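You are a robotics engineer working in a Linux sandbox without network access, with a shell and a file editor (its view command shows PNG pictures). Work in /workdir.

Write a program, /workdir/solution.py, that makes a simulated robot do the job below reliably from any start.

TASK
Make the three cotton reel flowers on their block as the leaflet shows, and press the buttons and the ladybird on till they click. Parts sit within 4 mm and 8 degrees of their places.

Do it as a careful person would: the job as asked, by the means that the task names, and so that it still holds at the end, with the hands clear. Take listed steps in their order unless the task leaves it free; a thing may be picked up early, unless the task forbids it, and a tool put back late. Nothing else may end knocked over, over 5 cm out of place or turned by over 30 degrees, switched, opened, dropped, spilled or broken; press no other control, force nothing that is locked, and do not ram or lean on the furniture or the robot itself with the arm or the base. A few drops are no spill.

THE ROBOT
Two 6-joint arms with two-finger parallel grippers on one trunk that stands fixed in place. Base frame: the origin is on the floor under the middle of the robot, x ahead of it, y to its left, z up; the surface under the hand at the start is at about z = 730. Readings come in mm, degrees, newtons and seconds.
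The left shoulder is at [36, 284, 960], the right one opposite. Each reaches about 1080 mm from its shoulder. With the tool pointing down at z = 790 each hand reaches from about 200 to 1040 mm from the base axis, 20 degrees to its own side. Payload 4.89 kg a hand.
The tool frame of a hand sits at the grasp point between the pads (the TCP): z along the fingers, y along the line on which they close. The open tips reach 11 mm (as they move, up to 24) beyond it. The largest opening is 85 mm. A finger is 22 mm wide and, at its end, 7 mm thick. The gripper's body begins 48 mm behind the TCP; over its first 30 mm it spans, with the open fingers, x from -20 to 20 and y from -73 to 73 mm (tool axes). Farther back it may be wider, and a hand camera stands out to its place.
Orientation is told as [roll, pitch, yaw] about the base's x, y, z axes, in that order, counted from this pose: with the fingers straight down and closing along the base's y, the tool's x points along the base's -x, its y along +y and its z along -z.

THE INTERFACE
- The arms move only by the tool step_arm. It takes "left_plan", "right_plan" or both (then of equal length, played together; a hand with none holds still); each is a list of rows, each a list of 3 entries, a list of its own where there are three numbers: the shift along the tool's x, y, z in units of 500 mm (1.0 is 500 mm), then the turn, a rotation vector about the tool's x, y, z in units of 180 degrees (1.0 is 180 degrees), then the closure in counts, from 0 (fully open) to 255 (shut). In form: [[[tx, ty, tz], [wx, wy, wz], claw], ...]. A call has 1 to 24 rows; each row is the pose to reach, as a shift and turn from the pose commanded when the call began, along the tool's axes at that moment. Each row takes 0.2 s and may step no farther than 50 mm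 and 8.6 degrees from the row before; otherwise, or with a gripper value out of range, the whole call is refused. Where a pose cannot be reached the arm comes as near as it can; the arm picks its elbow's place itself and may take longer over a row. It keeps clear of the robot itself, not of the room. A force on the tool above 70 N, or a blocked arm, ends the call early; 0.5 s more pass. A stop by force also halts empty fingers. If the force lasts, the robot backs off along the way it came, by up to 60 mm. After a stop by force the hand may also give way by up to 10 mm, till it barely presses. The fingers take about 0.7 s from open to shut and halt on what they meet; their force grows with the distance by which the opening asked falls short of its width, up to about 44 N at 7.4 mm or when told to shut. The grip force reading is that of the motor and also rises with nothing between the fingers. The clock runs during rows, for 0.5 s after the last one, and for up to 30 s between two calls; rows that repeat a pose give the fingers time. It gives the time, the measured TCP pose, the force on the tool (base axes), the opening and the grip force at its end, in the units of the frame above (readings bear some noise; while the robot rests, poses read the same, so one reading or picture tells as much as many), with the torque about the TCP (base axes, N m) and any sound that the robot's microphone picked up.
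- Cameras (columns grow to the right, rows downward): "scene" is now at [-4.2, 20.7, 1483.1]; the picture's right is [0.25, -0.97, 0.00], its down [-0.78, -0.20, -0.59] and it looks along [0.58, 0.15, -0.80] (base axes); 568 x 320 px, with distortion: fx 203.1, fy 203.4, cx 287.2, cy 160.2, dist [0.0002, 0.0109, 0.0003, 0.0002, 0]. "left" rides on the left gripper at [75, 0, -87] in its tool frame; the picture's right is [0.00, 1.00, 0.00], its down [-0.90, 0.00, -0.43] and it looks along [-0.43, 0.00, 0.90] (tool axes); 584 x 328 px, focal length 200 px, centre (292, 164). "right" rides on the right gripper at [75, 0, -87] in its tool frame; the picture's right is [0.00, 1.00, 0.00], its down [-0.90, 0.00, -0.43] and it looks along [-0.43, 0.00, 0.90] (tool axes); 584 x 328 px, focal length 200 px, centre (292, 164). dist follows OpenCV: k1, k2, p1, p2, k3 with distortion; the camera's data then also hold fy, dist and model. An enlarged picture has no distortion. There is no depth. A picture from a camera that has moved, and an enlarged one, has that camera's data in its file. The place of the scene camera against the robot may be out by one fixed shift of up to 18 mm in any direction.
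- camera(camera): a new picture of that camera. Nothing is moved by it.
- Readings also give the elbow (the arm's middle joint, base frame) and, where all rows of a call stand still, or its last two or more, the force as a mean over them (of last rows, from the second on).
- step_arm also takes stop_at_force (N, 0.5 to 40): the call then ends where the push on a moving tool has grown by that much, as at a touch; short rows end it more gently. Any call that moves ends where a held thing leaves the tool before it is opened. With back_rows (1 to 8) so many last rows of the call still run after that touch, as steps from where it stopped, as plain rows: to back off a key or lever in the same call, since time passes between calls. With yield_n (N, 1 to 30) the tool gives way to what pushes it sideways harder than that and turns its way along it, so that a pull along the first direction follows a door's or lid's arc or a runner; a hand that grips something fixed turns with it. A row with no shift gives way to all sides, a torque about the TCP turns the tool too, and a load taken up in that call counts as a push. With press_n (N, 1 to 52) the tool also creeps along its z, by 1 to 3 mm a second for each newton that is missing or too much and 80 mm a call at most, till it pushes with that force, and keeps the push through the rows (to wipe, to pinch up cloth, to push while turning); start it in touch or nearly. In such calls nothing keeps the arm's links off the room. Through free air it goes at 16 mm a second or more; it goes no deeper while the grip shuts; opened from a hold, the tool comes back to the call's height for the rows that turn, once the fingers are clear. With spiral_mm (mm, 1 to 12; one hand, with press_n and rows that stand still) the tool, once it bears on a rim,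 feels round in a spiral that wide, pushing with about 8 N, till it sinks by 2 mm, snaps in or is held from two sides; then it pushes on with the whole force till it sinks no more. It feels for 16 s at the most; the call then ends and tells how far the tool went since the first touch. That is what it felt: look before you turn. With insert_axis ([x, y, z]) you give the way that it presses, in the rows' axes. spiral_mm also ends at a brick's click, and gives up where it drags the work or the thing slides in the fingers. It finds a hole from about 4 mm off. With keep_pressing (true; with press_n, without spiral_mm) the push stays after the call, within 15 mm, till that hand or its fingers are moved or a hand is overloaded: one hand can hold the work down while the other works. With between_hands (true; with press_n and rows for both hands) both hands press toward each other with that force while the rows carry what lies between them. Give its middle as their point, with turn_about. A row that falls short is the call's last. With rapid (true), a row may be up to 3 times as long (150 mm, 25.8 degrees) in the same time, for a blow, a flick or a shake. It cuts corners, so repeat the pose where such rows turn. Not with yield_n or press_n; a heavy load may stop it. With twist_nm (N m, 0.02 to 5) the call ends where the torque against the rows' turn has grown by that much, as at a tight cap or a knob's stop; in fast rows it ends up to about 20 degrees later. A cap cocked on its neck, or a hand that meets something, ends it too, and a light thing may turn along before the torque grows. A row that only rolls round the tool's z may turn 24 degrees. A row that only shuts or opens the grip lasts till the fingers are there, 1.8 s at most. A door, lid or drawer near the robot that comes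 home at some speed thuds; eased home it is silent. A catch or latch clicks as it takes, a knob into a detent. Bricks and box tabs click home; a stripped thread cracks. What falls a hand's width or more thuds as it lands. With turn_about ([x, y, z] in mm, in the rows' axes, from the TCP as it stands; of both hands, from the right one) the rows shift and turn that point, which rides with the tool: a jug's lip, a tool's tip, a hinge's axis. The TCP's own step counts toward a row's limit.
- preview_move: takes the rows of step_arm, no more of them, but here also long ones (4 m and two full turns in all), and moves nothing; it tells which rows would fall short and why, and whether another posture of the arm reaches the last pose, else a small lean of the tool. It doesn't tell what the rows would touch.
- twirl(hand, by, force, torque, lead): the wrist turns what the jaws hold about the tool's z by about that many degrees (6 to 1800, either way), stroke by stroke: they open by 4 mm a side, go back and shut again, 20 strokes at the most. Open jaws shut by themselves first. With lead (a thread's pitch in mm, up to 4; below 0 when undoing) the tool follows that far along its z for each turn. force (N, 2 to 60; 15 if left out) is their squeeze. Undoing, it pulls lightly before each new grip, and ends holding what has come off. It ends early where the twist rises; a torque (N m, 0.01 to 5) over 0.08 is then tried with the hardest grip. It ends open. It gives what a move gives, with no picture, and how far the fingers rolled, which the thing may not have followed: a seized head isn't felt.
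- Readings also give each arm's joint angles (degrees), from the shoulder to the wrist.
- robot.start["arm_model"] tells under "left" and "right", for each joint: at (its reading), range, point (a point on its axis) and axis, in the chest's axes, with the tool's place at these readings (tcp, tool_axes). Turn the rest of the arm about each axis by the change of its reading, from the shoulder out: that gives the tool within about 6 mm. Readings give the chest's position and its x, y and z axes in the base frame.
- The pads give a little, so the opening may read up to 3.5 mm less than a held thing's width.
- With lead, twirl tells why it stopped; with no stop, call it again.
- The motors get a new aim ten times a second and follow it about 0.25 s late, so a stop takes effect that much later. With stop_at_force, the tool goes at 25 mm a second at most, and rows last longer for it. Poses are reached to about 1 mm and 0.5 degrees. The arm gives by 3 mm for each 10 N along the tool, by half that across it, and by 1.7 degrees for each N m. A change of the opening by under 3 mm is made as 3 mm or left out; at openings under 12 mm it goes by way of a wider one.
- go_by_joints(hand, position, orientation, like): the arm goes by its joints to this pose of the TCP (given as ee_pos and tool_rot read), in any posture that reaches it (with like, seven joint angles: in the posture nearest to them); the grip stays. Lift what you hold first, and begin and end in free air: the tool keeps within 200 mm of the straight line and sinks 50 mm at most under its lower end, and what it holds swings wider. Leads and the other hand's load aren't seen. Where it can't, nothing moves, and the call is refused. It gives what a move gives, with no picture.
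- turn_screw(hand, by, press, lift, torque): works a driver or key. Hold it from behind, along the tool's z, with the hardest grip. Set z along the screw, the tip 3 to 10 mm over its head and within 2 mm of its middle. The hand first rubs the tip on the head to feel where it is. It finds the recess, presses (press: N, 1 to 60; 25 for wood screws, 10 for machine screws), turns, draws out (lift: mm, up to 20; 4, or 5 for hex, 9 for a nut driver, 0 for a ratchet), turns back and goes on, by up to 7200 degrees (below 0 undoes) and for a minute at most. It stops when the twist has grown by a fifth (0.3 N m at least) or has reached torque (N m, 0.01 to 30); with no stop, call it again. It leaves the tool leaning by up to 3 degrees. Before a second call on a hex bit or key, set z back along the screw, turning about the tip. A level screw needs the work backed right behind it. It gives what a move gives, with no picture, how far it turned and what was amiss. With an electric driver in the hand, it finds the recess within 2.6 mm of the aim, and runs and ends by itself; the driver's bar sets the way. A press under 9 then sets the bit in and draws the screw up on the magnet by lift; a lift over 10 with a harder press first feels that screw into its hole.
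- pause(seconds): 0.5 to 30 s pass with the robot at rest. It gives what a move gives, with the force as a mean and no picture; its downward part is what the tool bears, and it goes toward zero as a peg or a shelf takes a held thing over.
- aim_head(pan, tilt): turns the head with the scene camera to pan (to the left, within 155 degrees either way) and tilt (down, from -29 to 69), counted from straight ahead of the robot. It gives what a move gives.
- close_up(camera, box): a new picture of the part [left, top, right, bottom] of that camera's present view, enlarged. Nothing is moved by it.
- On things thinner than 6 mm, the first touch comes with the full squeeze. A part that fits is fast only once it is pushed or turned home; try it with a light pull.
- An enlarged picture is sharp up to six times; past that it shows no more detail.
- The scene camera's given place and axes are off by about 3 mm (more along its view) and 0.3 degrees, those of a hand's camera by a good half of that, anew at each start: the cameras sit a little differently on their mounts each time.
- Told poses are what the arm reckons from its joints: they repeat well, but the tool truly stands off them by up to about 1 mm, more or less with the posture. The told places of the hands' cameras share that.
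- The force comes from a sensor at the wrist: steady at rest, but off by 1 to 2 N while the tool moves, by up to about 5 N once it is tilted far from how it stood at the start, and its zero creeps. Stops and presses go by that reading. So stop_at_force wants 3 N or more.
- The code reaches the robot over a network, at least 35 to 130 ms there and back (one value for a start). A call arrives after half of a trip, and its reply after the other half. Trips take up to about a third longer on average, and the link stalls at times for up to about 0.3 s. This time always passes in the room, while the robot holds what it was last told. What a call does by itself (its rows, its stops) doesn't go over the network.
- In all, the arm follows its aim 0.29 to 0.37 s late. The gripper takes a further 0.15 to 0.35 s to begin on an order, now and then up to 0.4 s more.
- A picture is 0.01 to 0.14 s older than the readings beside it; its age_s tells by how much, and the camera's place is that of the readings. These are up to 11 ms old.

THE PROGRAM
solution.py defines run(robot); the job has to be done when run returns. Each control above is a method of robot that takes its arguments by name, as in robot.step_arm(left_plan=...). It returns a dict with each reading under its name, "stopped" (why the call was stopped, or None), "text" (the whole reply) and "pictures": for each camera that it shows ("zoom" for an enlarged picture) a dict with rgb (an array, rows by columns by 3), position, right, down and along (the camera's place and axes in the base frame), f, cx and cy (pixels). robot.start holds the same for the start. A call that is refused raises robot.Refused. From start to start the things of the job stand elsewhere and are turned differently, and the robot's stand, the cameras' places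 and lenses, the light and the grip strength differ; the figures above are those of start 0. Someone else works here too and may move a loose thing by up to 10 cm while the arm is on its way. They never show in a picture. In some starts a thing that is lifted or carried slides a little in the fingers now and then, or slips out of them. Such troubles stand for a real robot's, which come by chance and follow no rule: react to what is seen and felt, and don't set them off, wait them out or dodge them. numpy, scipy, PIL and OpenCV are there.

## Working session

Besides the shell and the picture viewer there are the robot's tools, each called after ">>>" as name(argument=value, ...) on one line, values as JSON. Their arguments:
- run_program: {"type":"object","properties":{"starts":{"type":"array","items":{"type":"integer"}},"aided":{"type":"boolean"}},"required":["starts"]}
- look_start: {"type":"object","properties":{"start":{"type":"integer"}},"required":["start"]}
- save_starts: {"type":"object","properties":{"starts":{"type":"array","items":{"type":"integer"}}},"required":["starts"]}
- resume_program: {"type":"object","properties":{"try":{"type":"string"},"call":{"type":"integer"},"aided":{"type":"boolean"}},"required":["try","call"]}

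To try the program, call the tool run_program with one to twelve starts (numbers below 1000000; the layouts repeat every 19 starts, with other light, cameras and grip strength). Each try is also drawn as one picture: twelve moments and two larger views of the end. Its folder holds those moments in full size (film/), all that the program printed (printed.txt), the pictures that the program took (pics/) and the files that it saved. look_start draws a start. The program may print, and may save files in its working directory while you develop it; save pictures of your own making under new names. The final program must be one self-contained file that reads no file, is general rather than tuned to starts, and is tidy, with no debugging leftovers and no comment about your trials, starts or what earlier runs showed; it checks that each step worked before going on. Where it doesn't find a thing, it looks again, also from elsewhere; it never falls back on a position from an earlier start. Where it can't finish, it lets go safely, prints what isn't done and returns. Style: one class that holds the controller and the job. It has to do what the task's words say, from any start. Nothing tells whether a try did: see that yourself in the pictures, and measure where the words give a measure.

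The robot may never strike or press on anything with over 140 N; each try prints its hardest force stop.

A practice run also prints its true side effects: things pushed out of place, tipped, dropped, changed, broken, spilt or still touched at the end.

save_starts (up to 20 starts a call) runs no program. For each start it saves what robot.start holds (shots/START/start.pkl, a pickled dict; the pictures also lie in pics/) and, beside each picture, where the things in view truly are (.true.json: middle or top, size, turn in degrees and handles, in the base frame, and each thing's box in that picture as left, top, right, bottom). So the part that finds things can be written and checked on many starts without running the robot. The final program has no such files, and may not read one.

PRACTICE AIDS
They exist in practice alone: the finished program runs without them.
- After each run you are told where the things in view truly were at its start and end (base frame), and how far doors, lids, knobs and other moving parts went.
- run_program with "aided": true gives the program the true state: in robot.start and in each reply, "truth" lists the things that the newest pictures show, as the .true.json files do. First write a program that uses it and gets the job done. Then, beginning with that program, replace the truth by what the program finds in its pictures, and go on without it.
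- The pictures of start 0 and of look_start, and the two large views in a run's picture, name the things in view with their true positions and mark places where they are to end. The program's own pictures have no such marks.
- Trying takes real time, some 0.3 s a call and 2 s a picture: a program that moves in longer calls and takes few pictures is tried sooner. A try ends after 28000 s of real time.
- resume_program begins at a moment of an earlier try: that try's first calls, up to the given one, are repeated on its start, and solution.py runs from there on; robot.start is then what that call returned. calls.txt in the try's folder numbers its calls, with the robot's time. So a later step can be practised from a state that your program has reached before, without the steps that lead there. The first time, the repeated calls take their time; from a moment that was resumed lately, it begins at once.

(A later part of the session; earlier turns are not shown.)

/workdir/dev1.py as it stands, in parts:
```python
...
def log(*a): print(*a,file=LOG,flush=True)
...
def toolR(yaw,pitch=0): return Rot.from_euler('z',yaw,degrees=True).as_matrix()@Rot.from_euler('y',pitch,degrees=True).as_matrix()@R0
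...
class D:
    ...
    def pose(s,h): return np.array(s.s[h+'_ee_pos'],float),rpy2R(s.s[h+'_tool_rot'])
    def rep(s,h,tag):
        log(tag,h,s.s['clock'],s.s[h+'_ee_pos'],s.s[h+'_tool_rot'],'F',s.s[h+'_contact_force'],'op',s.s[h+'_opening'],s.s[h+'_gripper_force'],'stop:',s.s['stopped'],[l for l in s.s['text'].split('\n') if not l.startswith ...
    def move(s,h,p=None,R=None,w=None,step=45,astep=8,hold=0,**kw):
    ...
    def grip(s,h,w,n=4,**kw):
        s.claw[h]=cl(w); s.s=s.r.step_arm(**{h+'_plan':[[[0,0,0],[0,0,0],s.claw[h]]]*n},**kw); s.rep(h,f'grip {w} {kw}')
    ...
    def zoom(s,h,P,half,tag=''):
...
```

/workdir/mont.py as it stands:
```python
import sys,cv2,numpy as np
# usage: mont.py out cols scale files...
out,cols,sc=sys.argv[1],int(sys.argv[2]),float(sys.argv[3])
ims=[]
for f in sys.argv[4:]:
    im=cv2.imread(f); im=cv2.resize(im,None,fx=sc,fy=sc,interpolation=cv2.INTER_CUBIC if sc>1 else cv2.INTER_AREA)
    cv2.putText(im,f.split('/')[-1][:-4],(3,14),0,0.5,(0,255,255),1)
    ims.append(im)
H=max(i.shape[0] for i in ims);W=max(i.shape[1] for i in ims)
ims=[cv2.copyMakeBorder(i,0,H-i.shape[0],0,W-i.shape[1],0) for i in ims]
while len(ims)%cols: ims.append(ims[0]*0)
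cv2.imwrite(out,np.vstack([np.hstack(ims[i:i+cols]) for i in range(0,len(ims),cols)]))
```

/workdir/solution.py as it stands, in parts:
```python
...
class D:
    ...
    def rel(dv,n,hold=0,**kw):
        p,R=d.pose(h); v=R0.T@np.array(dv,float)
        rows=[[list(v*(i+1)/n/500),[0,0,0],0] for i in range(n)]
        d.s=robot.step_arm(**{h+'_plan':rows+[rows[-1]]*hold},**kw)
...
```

View /workdir/pics/a.png

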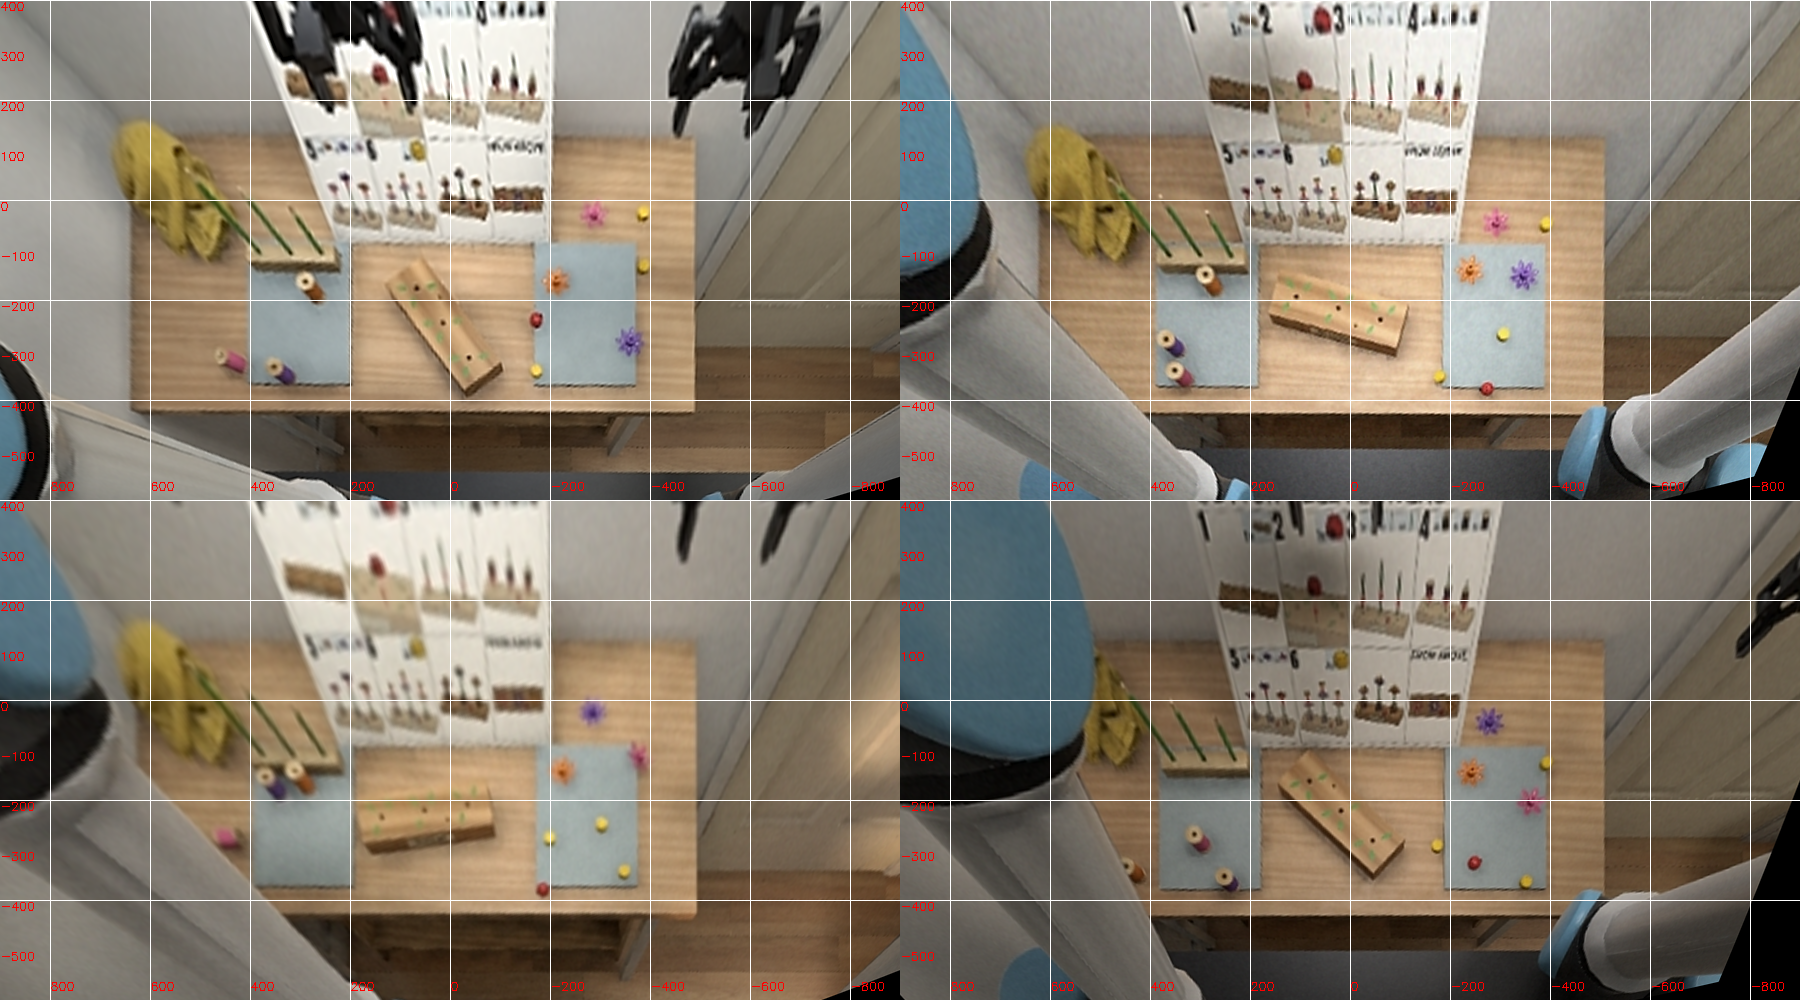

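```bash
cd /workdir
cat > geo.py <<'EOF'
import pickle,numpy as np,cv2,sys
from scipy.optimize import least_squares
from scipy.spatial.transform import Rotation as Rot
from scipy import ndimage as ndi
np.set_printoptions(suppress=True,linewidth=200,precision=2)
R0=np.diag([-1.,1,-1])
def rpy2R(r): return Rot.from_euler('xyz',r,degrees=True).as_matrix()@R0
al=np.array([-75,0,157.5]);al/=np.linalg.norm(al)
MOUNT=np.c_[[0,1,0],np.cross(al,[0,1,0]),al]
class V:
    def __init__(s,o,cal=np.zeros(6)):
        p=o['pic'];h=o['hand'];s.rgb=p['rgb'];s.f=p['f'];s.c=np.array([p['cx'],p['cy']])-.5
        s.R=np.c_[p['right'],p['down'],p['along']]@MOUNT.T; s.p=np.array(o['state'][h+'_ee_pos']); s.set(cal)
    def set(s,cal):
        s.o=s.p+s.R@(np.array([75,0,-87.3])+cal[:3]); s.A=s.R@Rot.from_rotvec(cal[3:6],degrees=True).as_matrix()@MOUNT; return s
    def proj(s,P):
        q=(P-s.o)@s.A; return q[...,:2]/q[...,2:]*s.f+s.c
    def ray(s,uv):
        uv=np.asarray(uv,float); return np.concatenate([(uv-s.c)/s.f,np.ones(uv.shape[:-1]+(1,))],-1)@s.A.T
    def plane(s,uv,z):
        d=s.ray(uv); return s.o+d*((z-s.o[2])/d[...,2:])
def blobs(v,m,z):
    n,lab,st,c=cv2.connectedComponentsWithStats(m.astype(np.uint8)); out=[]
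    for i in range(1,n):
        x,y,w,h,a=st[i]
        if a<20 or x==0 or y==0 or x+w==m.shape[1] or y+h==m.shape[0]: continue
        vv,uu=np.nonzero(lab==i); P=v.plane(np.c_[uu,vv],z); wg=((P-v.o)@v.A[:,2])**3
        C=wg@P/wg.sum(); out.append((v.proj(C),wg.sum()/v.f**2/(v.o[2]-z),C))
    return out
LEAF=np.array([[x+dx,dy,0] for x in(-82,0,82) for dx,dy in((-17.6,20.9),(15.7,22.6),(-13.4,-24.0))])
def calib(obs,B,yaw):
    vs=[V(o) for o in obs]; data=[]
    for v in vs:
        im=v.rgb.astype(np.float32)+4; g=cv2.GaussianBlur(np.log(im[...,1]/im[...,0]),(0,0),0.7)
        L=blobs(v,(g>0)&(im[...,1]>im[...,2]*1.1)&(im.max(2)>45),766); Am=np.median([l[1] for l in L])
        W=LEAF@Rot.from_euler('z',yaw,degrees=True).as_matrix().T+B
        for uv,A,C in L:
            j=np.argmin(np.linalg.norm(W-C,axis=1))
            if np.linalg.norm(W[j]-C)<8 and .93*Am<A<1.07*Am: data.append((v,uv,j))
    def res(x):
        for v in vs: v.set(x)
        W=LEAF@Rot.from_euler('z',x[9],degrees=True).as_matrix().T+x[6:9]
        return np.r_[np.ravel([(v.plane(uv,x[8])-W[j])[:2] for v,uv,j in data]),x[:3]*.1,x[3:6]*1]
    r=least_squares(res,np.r_[np.zeros(6),B,yaw],loss='soft_l1',f_scale=.3); res(r.x)
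    return r.x,vs,np.sqrt(np.mean(r.fun[:-6]**2))
def rect(v,C,Rm,half,s=10,z=0):
    g=np.arange(-half,half,1/s)+.5/s; X,Y=np.meshgrid(g,-g); uv=v.proj(C+np.stack([X,Y,X*0+z],-1)@Rm.T).astype(np.float32)
    return cv2.remap(v.rgb[...,::-1].copy(),uv[...,0],uv[...,1],cv2.INTER_CUBIC)
if __name__=='__main__':
    out=pickle.load(open('runs/008_start0/out.pkl','rb')); cals={}
    for h in('left','right'):
        x,vs,e=calib([o for o in out if o['tag']=='block' and o['hand']==h],np.array([452,192,766.]),37); print(h,x,e); cals[h]=x
        Rb=Rot.from_euler('z',x[9],degrees=True).as_matrix(); H=[];G=[]
        for v in vs:
            im=v.rgb.astype(np.float32)+4
            for uv,A,C in blobs(v,im[...,0]<.55*cv2.medianBlur(v.rgb[...,0].copy(),61),x[8]):
                if 40<A<90: H.append(np.r_[((C-x[6:9])@Rb)[:2],A])
            y=np.log(im[...,1]/im[...,2]); y-=cv2.blur(y,(41,41))
            for uv,A,C in blobs(v,(cv2.GaussianBlur(y,(0,0),.7)>.2)&(im[...,0]>im[...,1]),x[8]+3):
                q=((C-x[6:9])@Rb)[:2]
                if np.linalg.norm(q-[41,-24])<8: G.append(np.r_[q,A])
        H=np.array(H)
        for k in(-82,0,82): print('  hole',H[abs(H[:,0]-k)<5].mean(0),H[abs(H[:,0]-k)<5].std(0))
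        print('  peg',np.array(G).tolist().__len__(),np.mean(G,0),np.std(G,0))
    pickle.dump(cals,open('cal0.pkl','wb'))
EOF
python3 geo.py
cat > g2.py <<'EOF'
from geo import *
out=pickle.load(open('runs/008_start0/out.pkl','rb')); cal=pickle.load(open('cal0.pkl','rb'))['right']
S=[V(o,cal) for o in out if o['tag']=='side']
th=np.linspace(0,2*np.pi,48,endpoint=False); N=np.c_[np.cos(th),np.sin(th)]
def rev(prof): return np.array([[r*np.cos(t),r*np.sin(t),z] for r,z in prof for t in th])
def chroma(v):
    im=cv2.GaussianBlur(v.rgb.astype(np.float32),(0,0),.7)+6; return np.log(im[...,0]/im[...,1]),np.log(im[...,2]/im[...,1])
def big(m):
    lab,n=ndi.label(m); i=np.argmax(np.bincount(lab.ravel())[1:])+1; return lab==i
def sup(m):
    vv,uu=np.nonzero(m); return (np.c_[uu,vv]@N.T).max(0)+.5
# button
H=[sup(big(chroma(v)[1]<-.62)) if k>1 else sup(big(chroma(v)[1]<-.9)) for k,v in enumerate(S[8:12])]
f=lambda x:np.concatenate([((v.proj(rev([(x[3],0),(x[3],x[4]),(x[5],x[6])])+x[:3])@N.T).max(0)-h) for v,h in zip(S[8:12],H)])
r=least_squares(f,[373,15,738,11,8.5,9.5,10.5],loss='soft_l1'); print('button',r.x,np.abs(r.fun).mean())
# ladybird
H=[sup(big(chroma(v)[0]>.7)) for v in S[:4]]
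f=lambda x:np.concatenate([((v.proj(rev([(x[3],0),(x[3],x[4]),(x[5],x[6]),(x[7],x[8]),(x[9],x[10])])+x[:3])@N.T).max(0)-h) for v,h in zip(S[:4],H)])
r=least_squares(f,[474,15,738,12.5,5.5,11,10,8,12.7,3,14.2],loss='soft_l1'); print('lady',r.x,np.abs(r.fun).mean()); LB=r.x[:3]
Rl=Rot.from_euler('z',38,degrees=True).as_matrix(); rays=[]
for v in S[:4]+[V(o,cal) for o in out if o['tag']=='pre'][:0]:
    m=big(chroma(v)[0]>.7); holes=ndi.binary_fill_holes(m)&~m
    lab,n=ndi.label(holes)
    for i in range(1,n+1):
        vv,uu=np.nonzero(lab==i)
        if 300<len(uu)<900 and np.ptp(uu)<45 and np.ptp(vv)<45: d=v.ray([uu.mean(),vv.mean()]); rays.append(((v.o-LB)@Rl,d@Rl/np.linalg.norm(d),np.sqrt(len(uu)/np.pi)*np.linalg.norm(v.o-LB)/v.f))
for g in [(5,-4),(-5,-4),(8.5,2),(-8.5,2),(4,6.5),(-4,6.5)]:
    g=np.array([*g,12.]); sel=[(o,d,rr) for o,d,rr in rays if np.linalg.norm(np.cross(g-o,d))<3]
    A=sum(np.eye(3)-np.outer(d,d) for o,d,_ in sel); b=sum((np.eye(3)-np.outer(d,d))@o for o,d,_ in sel)
    print('spot',len(sel),np.linalg.lstsq(A,b,rcond=None)[0],np.mean([s[2] for s in sel]))
# flower tips
ims=[rect(S[2],LB,Rl,17,13,11),rect(S[3],LB,Rl,17,13,6)]
C=np.array([551,-23,738.]); tips=[]
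for v in S[4:8]:
    m=ndi.binary_fill_holes(big(chroma(v)[0]>.3)); c=max(cv2.findContours(m.astype(np.uint8),0,1)[0],key=len)[:,0]
    P=v.plane(c,744)-C; rr=np.hypot(P[:,0],P[:,1]); an=np.degrees(np.arctan2(P[:,1],P[:,0]))
    for k in range(7):
        s=abs((an+24-k*360/7+180)%360-180)<12
        if s.any(): i=np.argsort(-rr*s)[:5]; tips.append((v,c[i].mean(0),k))
f=lambda x:np.concatenate([v.proj(np.array([x[0]+x[3]*np.cos(np.radians(x[4]+k*360/7)),x[1]+x[3]*np.sin(np.radians(x[4]+k*360/7)),x[2]]))-uv for v,uv,k in tips])
r=least_squares(f,[551,-23,744,29,-24],loss='soft_l1'); print('tips',r.x,np.abs(r.fun).mean())
Rf=Rot.from_euler('z',r.x[4],degrees=True).as_matrix(); C[:2]=r.x[:2]
ims.append(rect(S[6],C,Rf,34,6.5,3.5))
ims=[cv2.resize(i,(442,442)) for i in ims]
for im,half in zip(ims,(17,17,34)):
    for g in range(-30,31,5):
        k=int(221+g*221/half); cv2.line(im,(k,0),(k,442),(255,255,255) if g else (0,255,0),1); cv2.line(im,(0,k),(442,k),(255,255,255) if g else (0,255,0),1)
cv2.imwrite('pics/a.png',np.hstack(ims))
EOF
python3 g2.py
```

```text
left [ -1.35   0.11   0.78   0.05   0.13   0.06 452.   191.72 766.31  36.84] 0.10914510188390106
  hole [-81.62  -0.34  59.52] [0.09 0.22 3.36]
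  hole [-0.03 -0.23 57.53] [0.3  0.29 2.76]
  hole [81.58 -0.19 56.97] [0.22 0.27 2.21]
  peg 6 [ 40.87 -23.95  32.49] [0.33 0.18 8.72]
right [ -0.43   0.49  -2.03  -0.1   -0.18   0.01 452.13 191.86 766.27  36.74] 0.09335548909793547
  hole [-80.56 -18.59  59.46] [ 1.75 36.65  8.16]
  hole [ 0.   -0.14 55.8 ] [0.4  0.16 1.65]
  hole [81.73 -0.18 56.76] [0.23 0.12 2.77]
  peg 6 [ 40.92 -24.01  28.76] [0.37 0.11 6.42]
button [373.97  14.53 738.38  11.07   8.25   9.67  10.02] 3.0386581328513516
lady [472.87  15.79 738.19  11.96   6.86  10.53   9.96   9.4   11.67   3.    14.2 ] 1.9629058793442589
spot 2 [ 4.58 -3.37 27.88] 1.7272392791966122
spot 1 [ 0.28 -8.29  9.77] 1.369730231033844
spot 3 [ 8.74  1.57 12.55] 1.6470182410465768
spot 2 [-7.95  1.29 24.83] 1.727823592599572
spot 2 [ 4.19  5.79 22.85] 1.7248002607894275
spot 2 [-3.89  5.58 26.5 ] 1.7121774246083294
tips [549.52 -23.1  743.    28.95 -24.04] 0.9930355310512444
```

View /workdir/pics/a.png

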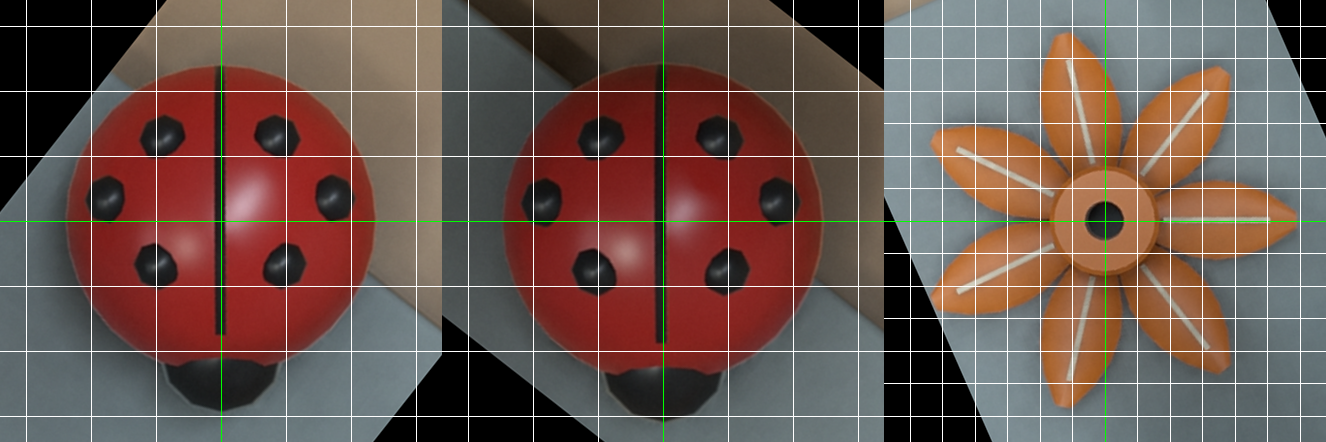

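```bash
cd /workdir
cat dev1.py > solution.py; cat >> solution.py <<'EOF'
def run(robot):
    d=D(robot)
    B=np.array([452,191.8,766.2]); Rb=Rot.from_euler('z',36.8,degrees=True).as_matrix()
    def go(h,p,R,w=None):
        d.move(h,p,R,w=w,hold=2); d.move(h,p,R,hold=1)
    def carry(h,p,R,z):
        q,Rq=d.pose(h); d.move(h,[q[0],q[1],z],Rq); d.move(h,[p[0],p[1],z],R); go(h,p,R)
    def down(h,dz,F,step=1):
        p,R=d.pose(h); d.move(h,p-[0,0,dz],R,step=step,stop_at_force=F)
    def press(h,Fs):
        for F in Fs:
            d.s=robot.step_arm(**{h+'_plan':[[[0,0,0],[0,0,0],d.claw[h]]]*8},press_n=F); d.rep(h,f'press {F}')
            if 'click' in d.s['text']: log(d.s['text'],list(d.s.keys())); break
    def tr(n):
        r=robot.camera(camera='scene'); log('TRUTH',[(t['name'],t['centre'],t['yaw'],t['tilt'],t['foot_top_z']) for t in r['truth'] if n in t['name']])
    d.move('left',[400,500,1080],toolR(0))
    h='right'; R=toolR(38+90)
    d.move(h,[473,15.9,830],R,w=35); go(h,[473,15.9,763.5],R); d.grip(h,0)
    P=B+Rb@[41,-24,0]; R=toolR(36.8+90)
    carry(h,P+[0,0,25.5+9],R,830); d.zoom(h,P+[0,0,10],25,'lb')
    down(h,12,5); d.zoom(h,P+[0,0,10],25,'lb'); press(h,[10,20,30,40,50]); d.zoom(h,P+[0,0,10],25,'lb'); d.grip(h,35); d.move(h,P+[0,0,100],R); d.zoom(h,P+[0,0,10],25,'lb')
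    d.move(h,[500,-250,1000],toolR(0)); tr('lady')
    h='left'; R=toolR(0)
    d.move(h,[585,538,960],R,w=22); go(h,[585,538,913-38],R); d.grip(h,0); d.zoom(h,[585,538,810],60,'st')
    d.move(h,[585,538,1050],R); d.zoom(h,[585,538,1050-80],60,'st')
    carry(h,B+[0,0,131+4],R,1050); d.zoom(h,B,20,'st')
    down(h,10,4); down(h,30,6,2); d.zoom(h,B,20,'st'); press(h,[15]); d.grip(h,22); d.move(h,B+[0,0,190],R); d.zoom(h,B+[0,0,130],30,'st'); tr('long')
    # reel, camera high
    R=toolR(180+36.8-90-180,38)
    log('R',R)
    R=toolR(-53.2,38); c=np.array([362,501,738+30]); 
    d.move(h,[362,501,1000],R,w=46); go(h,c-R@[0,0,10],R); d.zoom(h,c,35,'reel'); d.grip(h,0); d.zoom(h,c,35,'reel')
    carry(h,B+[0,0,150+30]-R@[0,0,10],R,1000); d.zoom(h,B+[0,0,180],35,'reel'); d.zoom('scene',B+[0,0,150],130,'reel')
    down(h,20,4); d.zoom(h,B+[0,0,160],35,'reel'); down(h,105,6,4.5); d.zoom('scene',B+[0,0,90],130,'reel'); d.zoom(h,B+[0,0,50],35,'reel'); down(h,30,6,2); d.zoom('scene',B+[0,0,90],130,'reel')
    d.grip(h,46); p,_=d.pose(h); d.move(h,p-R@[0,0,50],R); d.move(h,p-R@[0,0,50]+[0,0,220],R); d.move(h,[400,500,1080],toolR(0)); tr('purple c'); tr('long')
    h='right'; R=toolR(0)
    d.move(h,[432,-168,830],R,w=26); go(h,[432,-168,768],R); d.grip(h,0)
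    T=[t for t in robot.camera(camera='scene')['truth'] if 'long' in t['name']][0]; top=T['foot_top_z'][1]
    carry(h,[B[0],B[1],top+30+3],R,1000); d.zoom(h,[B[0],B[1],top+10],35,'fl')
    down(h,24,4); d.zoom(h,[B[0],B[1],top-10],35,'fl'); d.grip(h,26); d.move(h,[B[0],B[1],1000],R); d.zoom(h,[B[0],B[1],top-10],35,'fl'); tr('purple t')
    d.move(h,[373.4,14.7,1000],R,w=32); go(h,[373.4,14.7,763.5],R); d.grip(h,0)
    carry(h,[B[0],B[1],top+25.5+3],R,1000); d.zoom(h,[B[0],B[1],top+5],25,'bt')
    down(h,12,5); d.zoom(h,[B[0],B[1],top],25,'bt'); press(h,[10,20,30,40,50]); d.zoom(h,[B[0],B[1],top],25,'bt'); d.grip(h,32); d.move(h,[B[0],B[1],1000],R); d.move(h,[500,-250,1000],R); tr('')
    d.zoom('scene',B+[0,0,90],100,'end')
EOF
```

```text
(no output)
```

>>> run_program(starts=[0], aided=true)

```text
start 0: the program ran to its end; ended at 168 s after 107 calls; force stops 0; side effects: none; picture: runs/010_start0/film.png
truly, at the start (base frame, mm): flower block middle [452.0, 192.0, 751.0], turned 37.0 degrees; short green stem middle [585.0, 422.0, 801.0], turned 90.0 degrees; pink cotton reel middle [385.0, 597.0, 754.0], turned 36.0 degrees; pink tin flower middle [688.0, -98.0, 736.0], turned -139.0 degrees; long green stem middle [585.0, 538.0, 828.0], turned 90.0 degrees; purple cotton reel middle [362.0, 501.0, 758.0], turned -24.0 degrees; purple tin flower middle [432.0, -168.0, 744.0], turned -97.0 degrees; medium green stem middle [585.0, 480.0, 814.0], turned 90.0 degrees; orange cotton reel middle [521.0, 444.0, 758.0], turned 92.0 degrees; orange tin flower middle [551.0, -23.0, 744.0], turned -15.0 degrees; yellow button middle [373.0, 15.0, 743.0], turned -180.0 degrees; yellow button middle [689.0, -195.0, 735.0], turned 102.0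 degrees; yellow button middle [584.0, -195.0, 735.0], turned 44.0 degrees; wooden ladybird middle [474.0, 15.0, 745.0], turned 38.0 degrees; petal board middle [490.0, -80.0, 734.0], turned -90.0 degrees; flower leaflet middle [726.0, 200.0, 863.0], turned -90.0 degrees
truly, at the end (base frame, mm): flower block middle [452.0, 192.0, 751.0], turned 37.0 degrees; short green stem middle [585.0, 422.0, 801.0], turned 90.0 degrees; pink cotton reel middle [385.0, 597.0, 754.0], turned 36.0 degrees; pink tin flower middle [688.0, -98.0, 736.0], turned -139.0 degrees; long green stem middle [454.0, 192.0, 827.0], turned 83.0 degrees; purple cotton reel middle [453.0, 192.0, 786.0], turned -24.0 degrees; purple tin flower middle [457.0, 192.0, 898.0], turned -108.0 degrees; medium green stem middle [585.0, 480.0, 814.0], turned 90.0 degrees; orange cotton reel middle [521.0, 444.0, 758.0], turned 92.0 degrees; orange tin flower middle [551.0, -23.0, 744.0], turned -15.0 degrees; yellow button middle [329.0, 321.0, 741.0], turned 81.0 degrees; yellow button middle [689.0, -195.0, 735.0], turned 102.0 degrees; yellow button middle [584.0, -195.0, 735.0], turned 44.0 degrees; wooden ladybird middle [500.0, 196.0, 773.0], turned 37.0 degrees; petal board middle [490.0, -80.0, 734.0], turned -90.0 degrees; stem board middle [490.0, 480.0, 747.0], turned -90.0 degrees
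```

```bash
cd /workdir; R=$(ls -d runs/*start0 | tail -1); echo $R; grep -v -E "^(left|right|chest|head)" $R/log.txt | grep -v -E "\{\} .*stop: None \[\]" | sed 's/the force on the tool changed by as much as was asked; the commanded pose now lies on the row.s line, as far along as the tool got//' | cut -c1-420; grep grip $R/log.txt | grep -E "^grip" | cut -c1-120; python3 mont.py pics/a.png 4 0.85 $R/p*_*.png
```

```text
runs/010_start0
move [499.  197.3 788.9] {'stop_at_force': 5} right 20.2 [499.6, 197.5, 792.5] [0.0, -0.2, 126.9] F [0.4, 0.2, 1.5] op 25.2 43.7 stop: stopped in row 12 (right hand):  ["stopped in row 12 (right hand): the force on the tool changed by as much as was asked; the commanded pose now lies on the row's line, as far along as the tool got"]
press 10 right 22.7 [499.1, 197.5, 791.4] [-0.1, 0.0, 126.8] F [-2.2, -1.5, 10.6] op 25.2 43.8 stop: None ['heard: snap']
press 20 right 25.1 [499.1, 197.5, 791.1] [-0.2, 0.0, 126.8] F [-4.5, -1.6, 20.7] op 25.2 43.4 stop: None []
press 30 right 27.5 [499.2, 197.7, 789.8] [-0.1, 0.0, 126.8] F [-6.2, -3.6, 29.7] op 25.2 43.7 stop: None []
press 40 right 29.9 [499.2, 197.7, 789.8] [-0.1, 0.0, 126.8] F [-8.3, -6.2, 39.9] op 25.2 43.6 stop: None []
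press 50 right 32.3 [499.3, 197.7, 789.8] [-0.1, 0.0, 126.8] F [-9.9, -8.2, 48.4] op 25.2 43.6 stop: None []
TRUTH [('wooden ladybird', [500.0, 196.0, 773.0], 37.0, 0, [766.0, 781.0])]
move [452.  191.7 891.6] {'stop_at_force': 4} left 59.0 [452.0, 191.8, 891.2] [-0.1, 0.0, 0.0] F [0.0, -0.4, -0.1] op 8.0 43.9 stop: None []
move [452.  191.8 861.2] {'stop_at_force': 6} left 62.0 [452.8, 191.5, 873.2] [-0.1, 0.0, 0.0] F [0.7, -1.0, 0.3] op 8.0 44.1 stop: stopped in row 12 (left hand):  ["stopped in row 12 (left hand): the force on the tool changed by as much as was asked; the commanded pose now lies on the row's line, as far along as the tool got"]
press 15 left 64.5 [453.3, 191.7, 873.2] [-0.2, -0.2, 0.0] F [0.1, -0.9, 14.8] op 8.0 44.0 stop: None []
TRUTH [('long green stem', [452.0, 192.0, 827.0], 90.0, 0, [742.0, 911.0])]
R [[-0.47203704  0.80073137 -0.36879575]
 [ 0.63098493  0.5990236   0.49297946]
 [ 0.61566148  0.         -0.78801075]]
move [456.2 187.2 934.7] {'stop_at_force': 4} left 89.2 [456.1, 186.9, 934.4] [-0.2, 38.2, -53.1] F [0.7, 1.0, -0.6] op 31.1 44.2 stop: None []
move [456.1 186.9 829.4] {'stop_at_force': 6} left 94.9 [456.2, 186.4, 829.5] [-0.2, 38.2, -53.1] F [0.3, 1.6, -0.6] op 31.1 43.9 stop: None []
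move [456.2 186.4 799.5] {'stop_at_force': 6} left 99.1 [456.1, 186.5, 803.7] [-0.2, 38.2, -53.1] F [0.4, 1.2, -0.3] op 31.1 43.8 stop: stopped in row 16 (left hand):  ["stopped in row 16 (left hand): the force on the tool changed by as much as was asked; the commanded pose now lies on the row's line, as far along as the tool got"]
TRUTH [('purple cotton reel', [453.0, 191.0, 786.0], -23.0, 0, [766.0, 806.0])]
TRUTH [('long green stem', [452.0, 191.0, 826.0], 90.0, 0, [742.0, 911.0])]
move [452.5 192.2 920.5] {'stop_at_force': 4} right 128.5 [452.9, 192.0, 921.5] [-0.1, 0.2, -0.2] F [-0.7, 0.0, 1.5] op 16.1 43.7 stop: stopped in row 2 (right hand):  ["stopped in row 2 (right hand): the force on the tool changed by as much as was asked; the commanded pose now lies on the row's line, as far along as the tool got"]
TRUTH [('purple tin flower', [453.0, 192.0, 898.0], -98.0, 0, [892.0, 904.0])]
move [451.7 191.6 928.1] {'stop_at_force': 5} right 148.4 [451.7, 191.6, 936.0] [0.0, -0.1, -0.2] F [0.6, 0.5, 1.8] op 22.0 43.1 stop: stopped in row 9 (right hand):  ["stopped in row 9 (right hand): the force on the tool changed by as much as was asked; the commanded pose now lies on the row's line, as far along as the tool got"]
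press 10 right 150.9 [452.2, 192.6, 935.6] [0.1, -0.3, -0.2] F [0.4, 0.4, 8.5] op 22.0 44.0 stop: None []
press 20 right 153.3 [452.8, 193.3, 935.4] [0.3, -0.5, -0.2] F [0.4, 0.1, 18.3] op 22.0 43.8 stop: None []
press 30 right 155.7 [452.7, 193.5, 928.5] [0.4, -0.4, -0.2] F [0.1, 1.0, 28.3] op 22.0 43.7 stop: None []
press 40 right 158.1 [453.9, 194.1, 918.7] [0.4, -0.7, -0.2] F [-0.3, 0.7, 40.0] op 21.7 43.9 stop: None []
press 50 right 160.5 [454.3, 194.8, 918.4] [0.5, -0.8, -0.2] F [-0.4, 0.0, 49.5] op 21.7 43.4 stop: None []
grip 32 {} right 164.0 [454.7, 195.0, 920.5] [0.5, -0.8, -0.2] F [-0.3, -0.2, 1.2] op 32.5 0.3 stop: None ['heard: thud']
TRUTH [('flower block', [452.0, 192.0, 751.0], 37.0, 0, [730.0, 772.0]), ('short green stem', [585.0, 422.0, 801.0], 90.0, 0, [744.0, 858.0]), ('pink cotton reel', [385.0, 597.0, 754.0], 36.0, 18, [728.0, 779.0]), ('pink tin flower', [688.0, -98.0, 736.0], -139.0, 0, [730.0, 742.0]), ('long green stem', [454.0, 192.0, 827.0], 83.0, 2, [742.0, 911.0]), ('purple cotton reel', [453.0, 192.0, 786.0], -24.0, 0, [766.0, 80
grip 0 {} right 11.3 [473.0, 16.0, 763.4] [0.0, -0.3, 127.9] F [0.0, -0.1, 0.7] op 25.2 44.2 stop: None []
grip 35 {} right 35.2 [499.5, 197.8, 789.9] [0.0, 0.0, 126.8] F [-0.3, 0.3, 0.8] op 34.6 0.1 stop: None []
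grip 0 {} left 47.4 [586.0, 537.6, 875.1] [0.0, 0.3, 0.0] F [-0.1, -0.8, -0.2] op 8.0 44.2 stop: None []
grip 22 {} left 67.0 [453.4, 191.6, 873.3] [-0.1, -0.1, 0.0] F [0.6, -0.8, -0.2] op 22.4 0.0 stop: None []
grip 0 {} left 76.8 [365.9, 496.5, 775.8] [0.0, 38.2, -53.3] F [1.2, 1.5, -0.6] op 31.1 44.2 stop: None []
grip 46 {} left 101.2 [456.1, 186.5, 803.7] [-0.2, 38.2, -53.1] F [0.5, 1.4, -0.9] op 45.8 0.0 stop: None []
grip 0 {} right 113.8 [431.3, -167.7, 767.9] [0.3, 0.1, -0.2] F [0.0, 0.0, 0.7] op 16.1 43.5 stop: None []
grip 26 {} right 130.6 [452.8, 192.0, 921.5] [-0.1, 0.2, -0.2] F [-0.4, -0.1, 0.3] op 25.5 0.0 stop: None []
grip 0 {} right 139.3 [374.1, 14.6, 763.0] [0.0, -0.1, 0.3] F [0.2, 0.2, 1.1] op 22.0 44.1 stop: None []
grip 32 {} right 164.0 [454.7, 195.0, 920.5] [0.5, -0.8, -0.2] F [-0.3, -0.2, 1.2] op 32.5 0.3 stop: None ['heard: thud'
```

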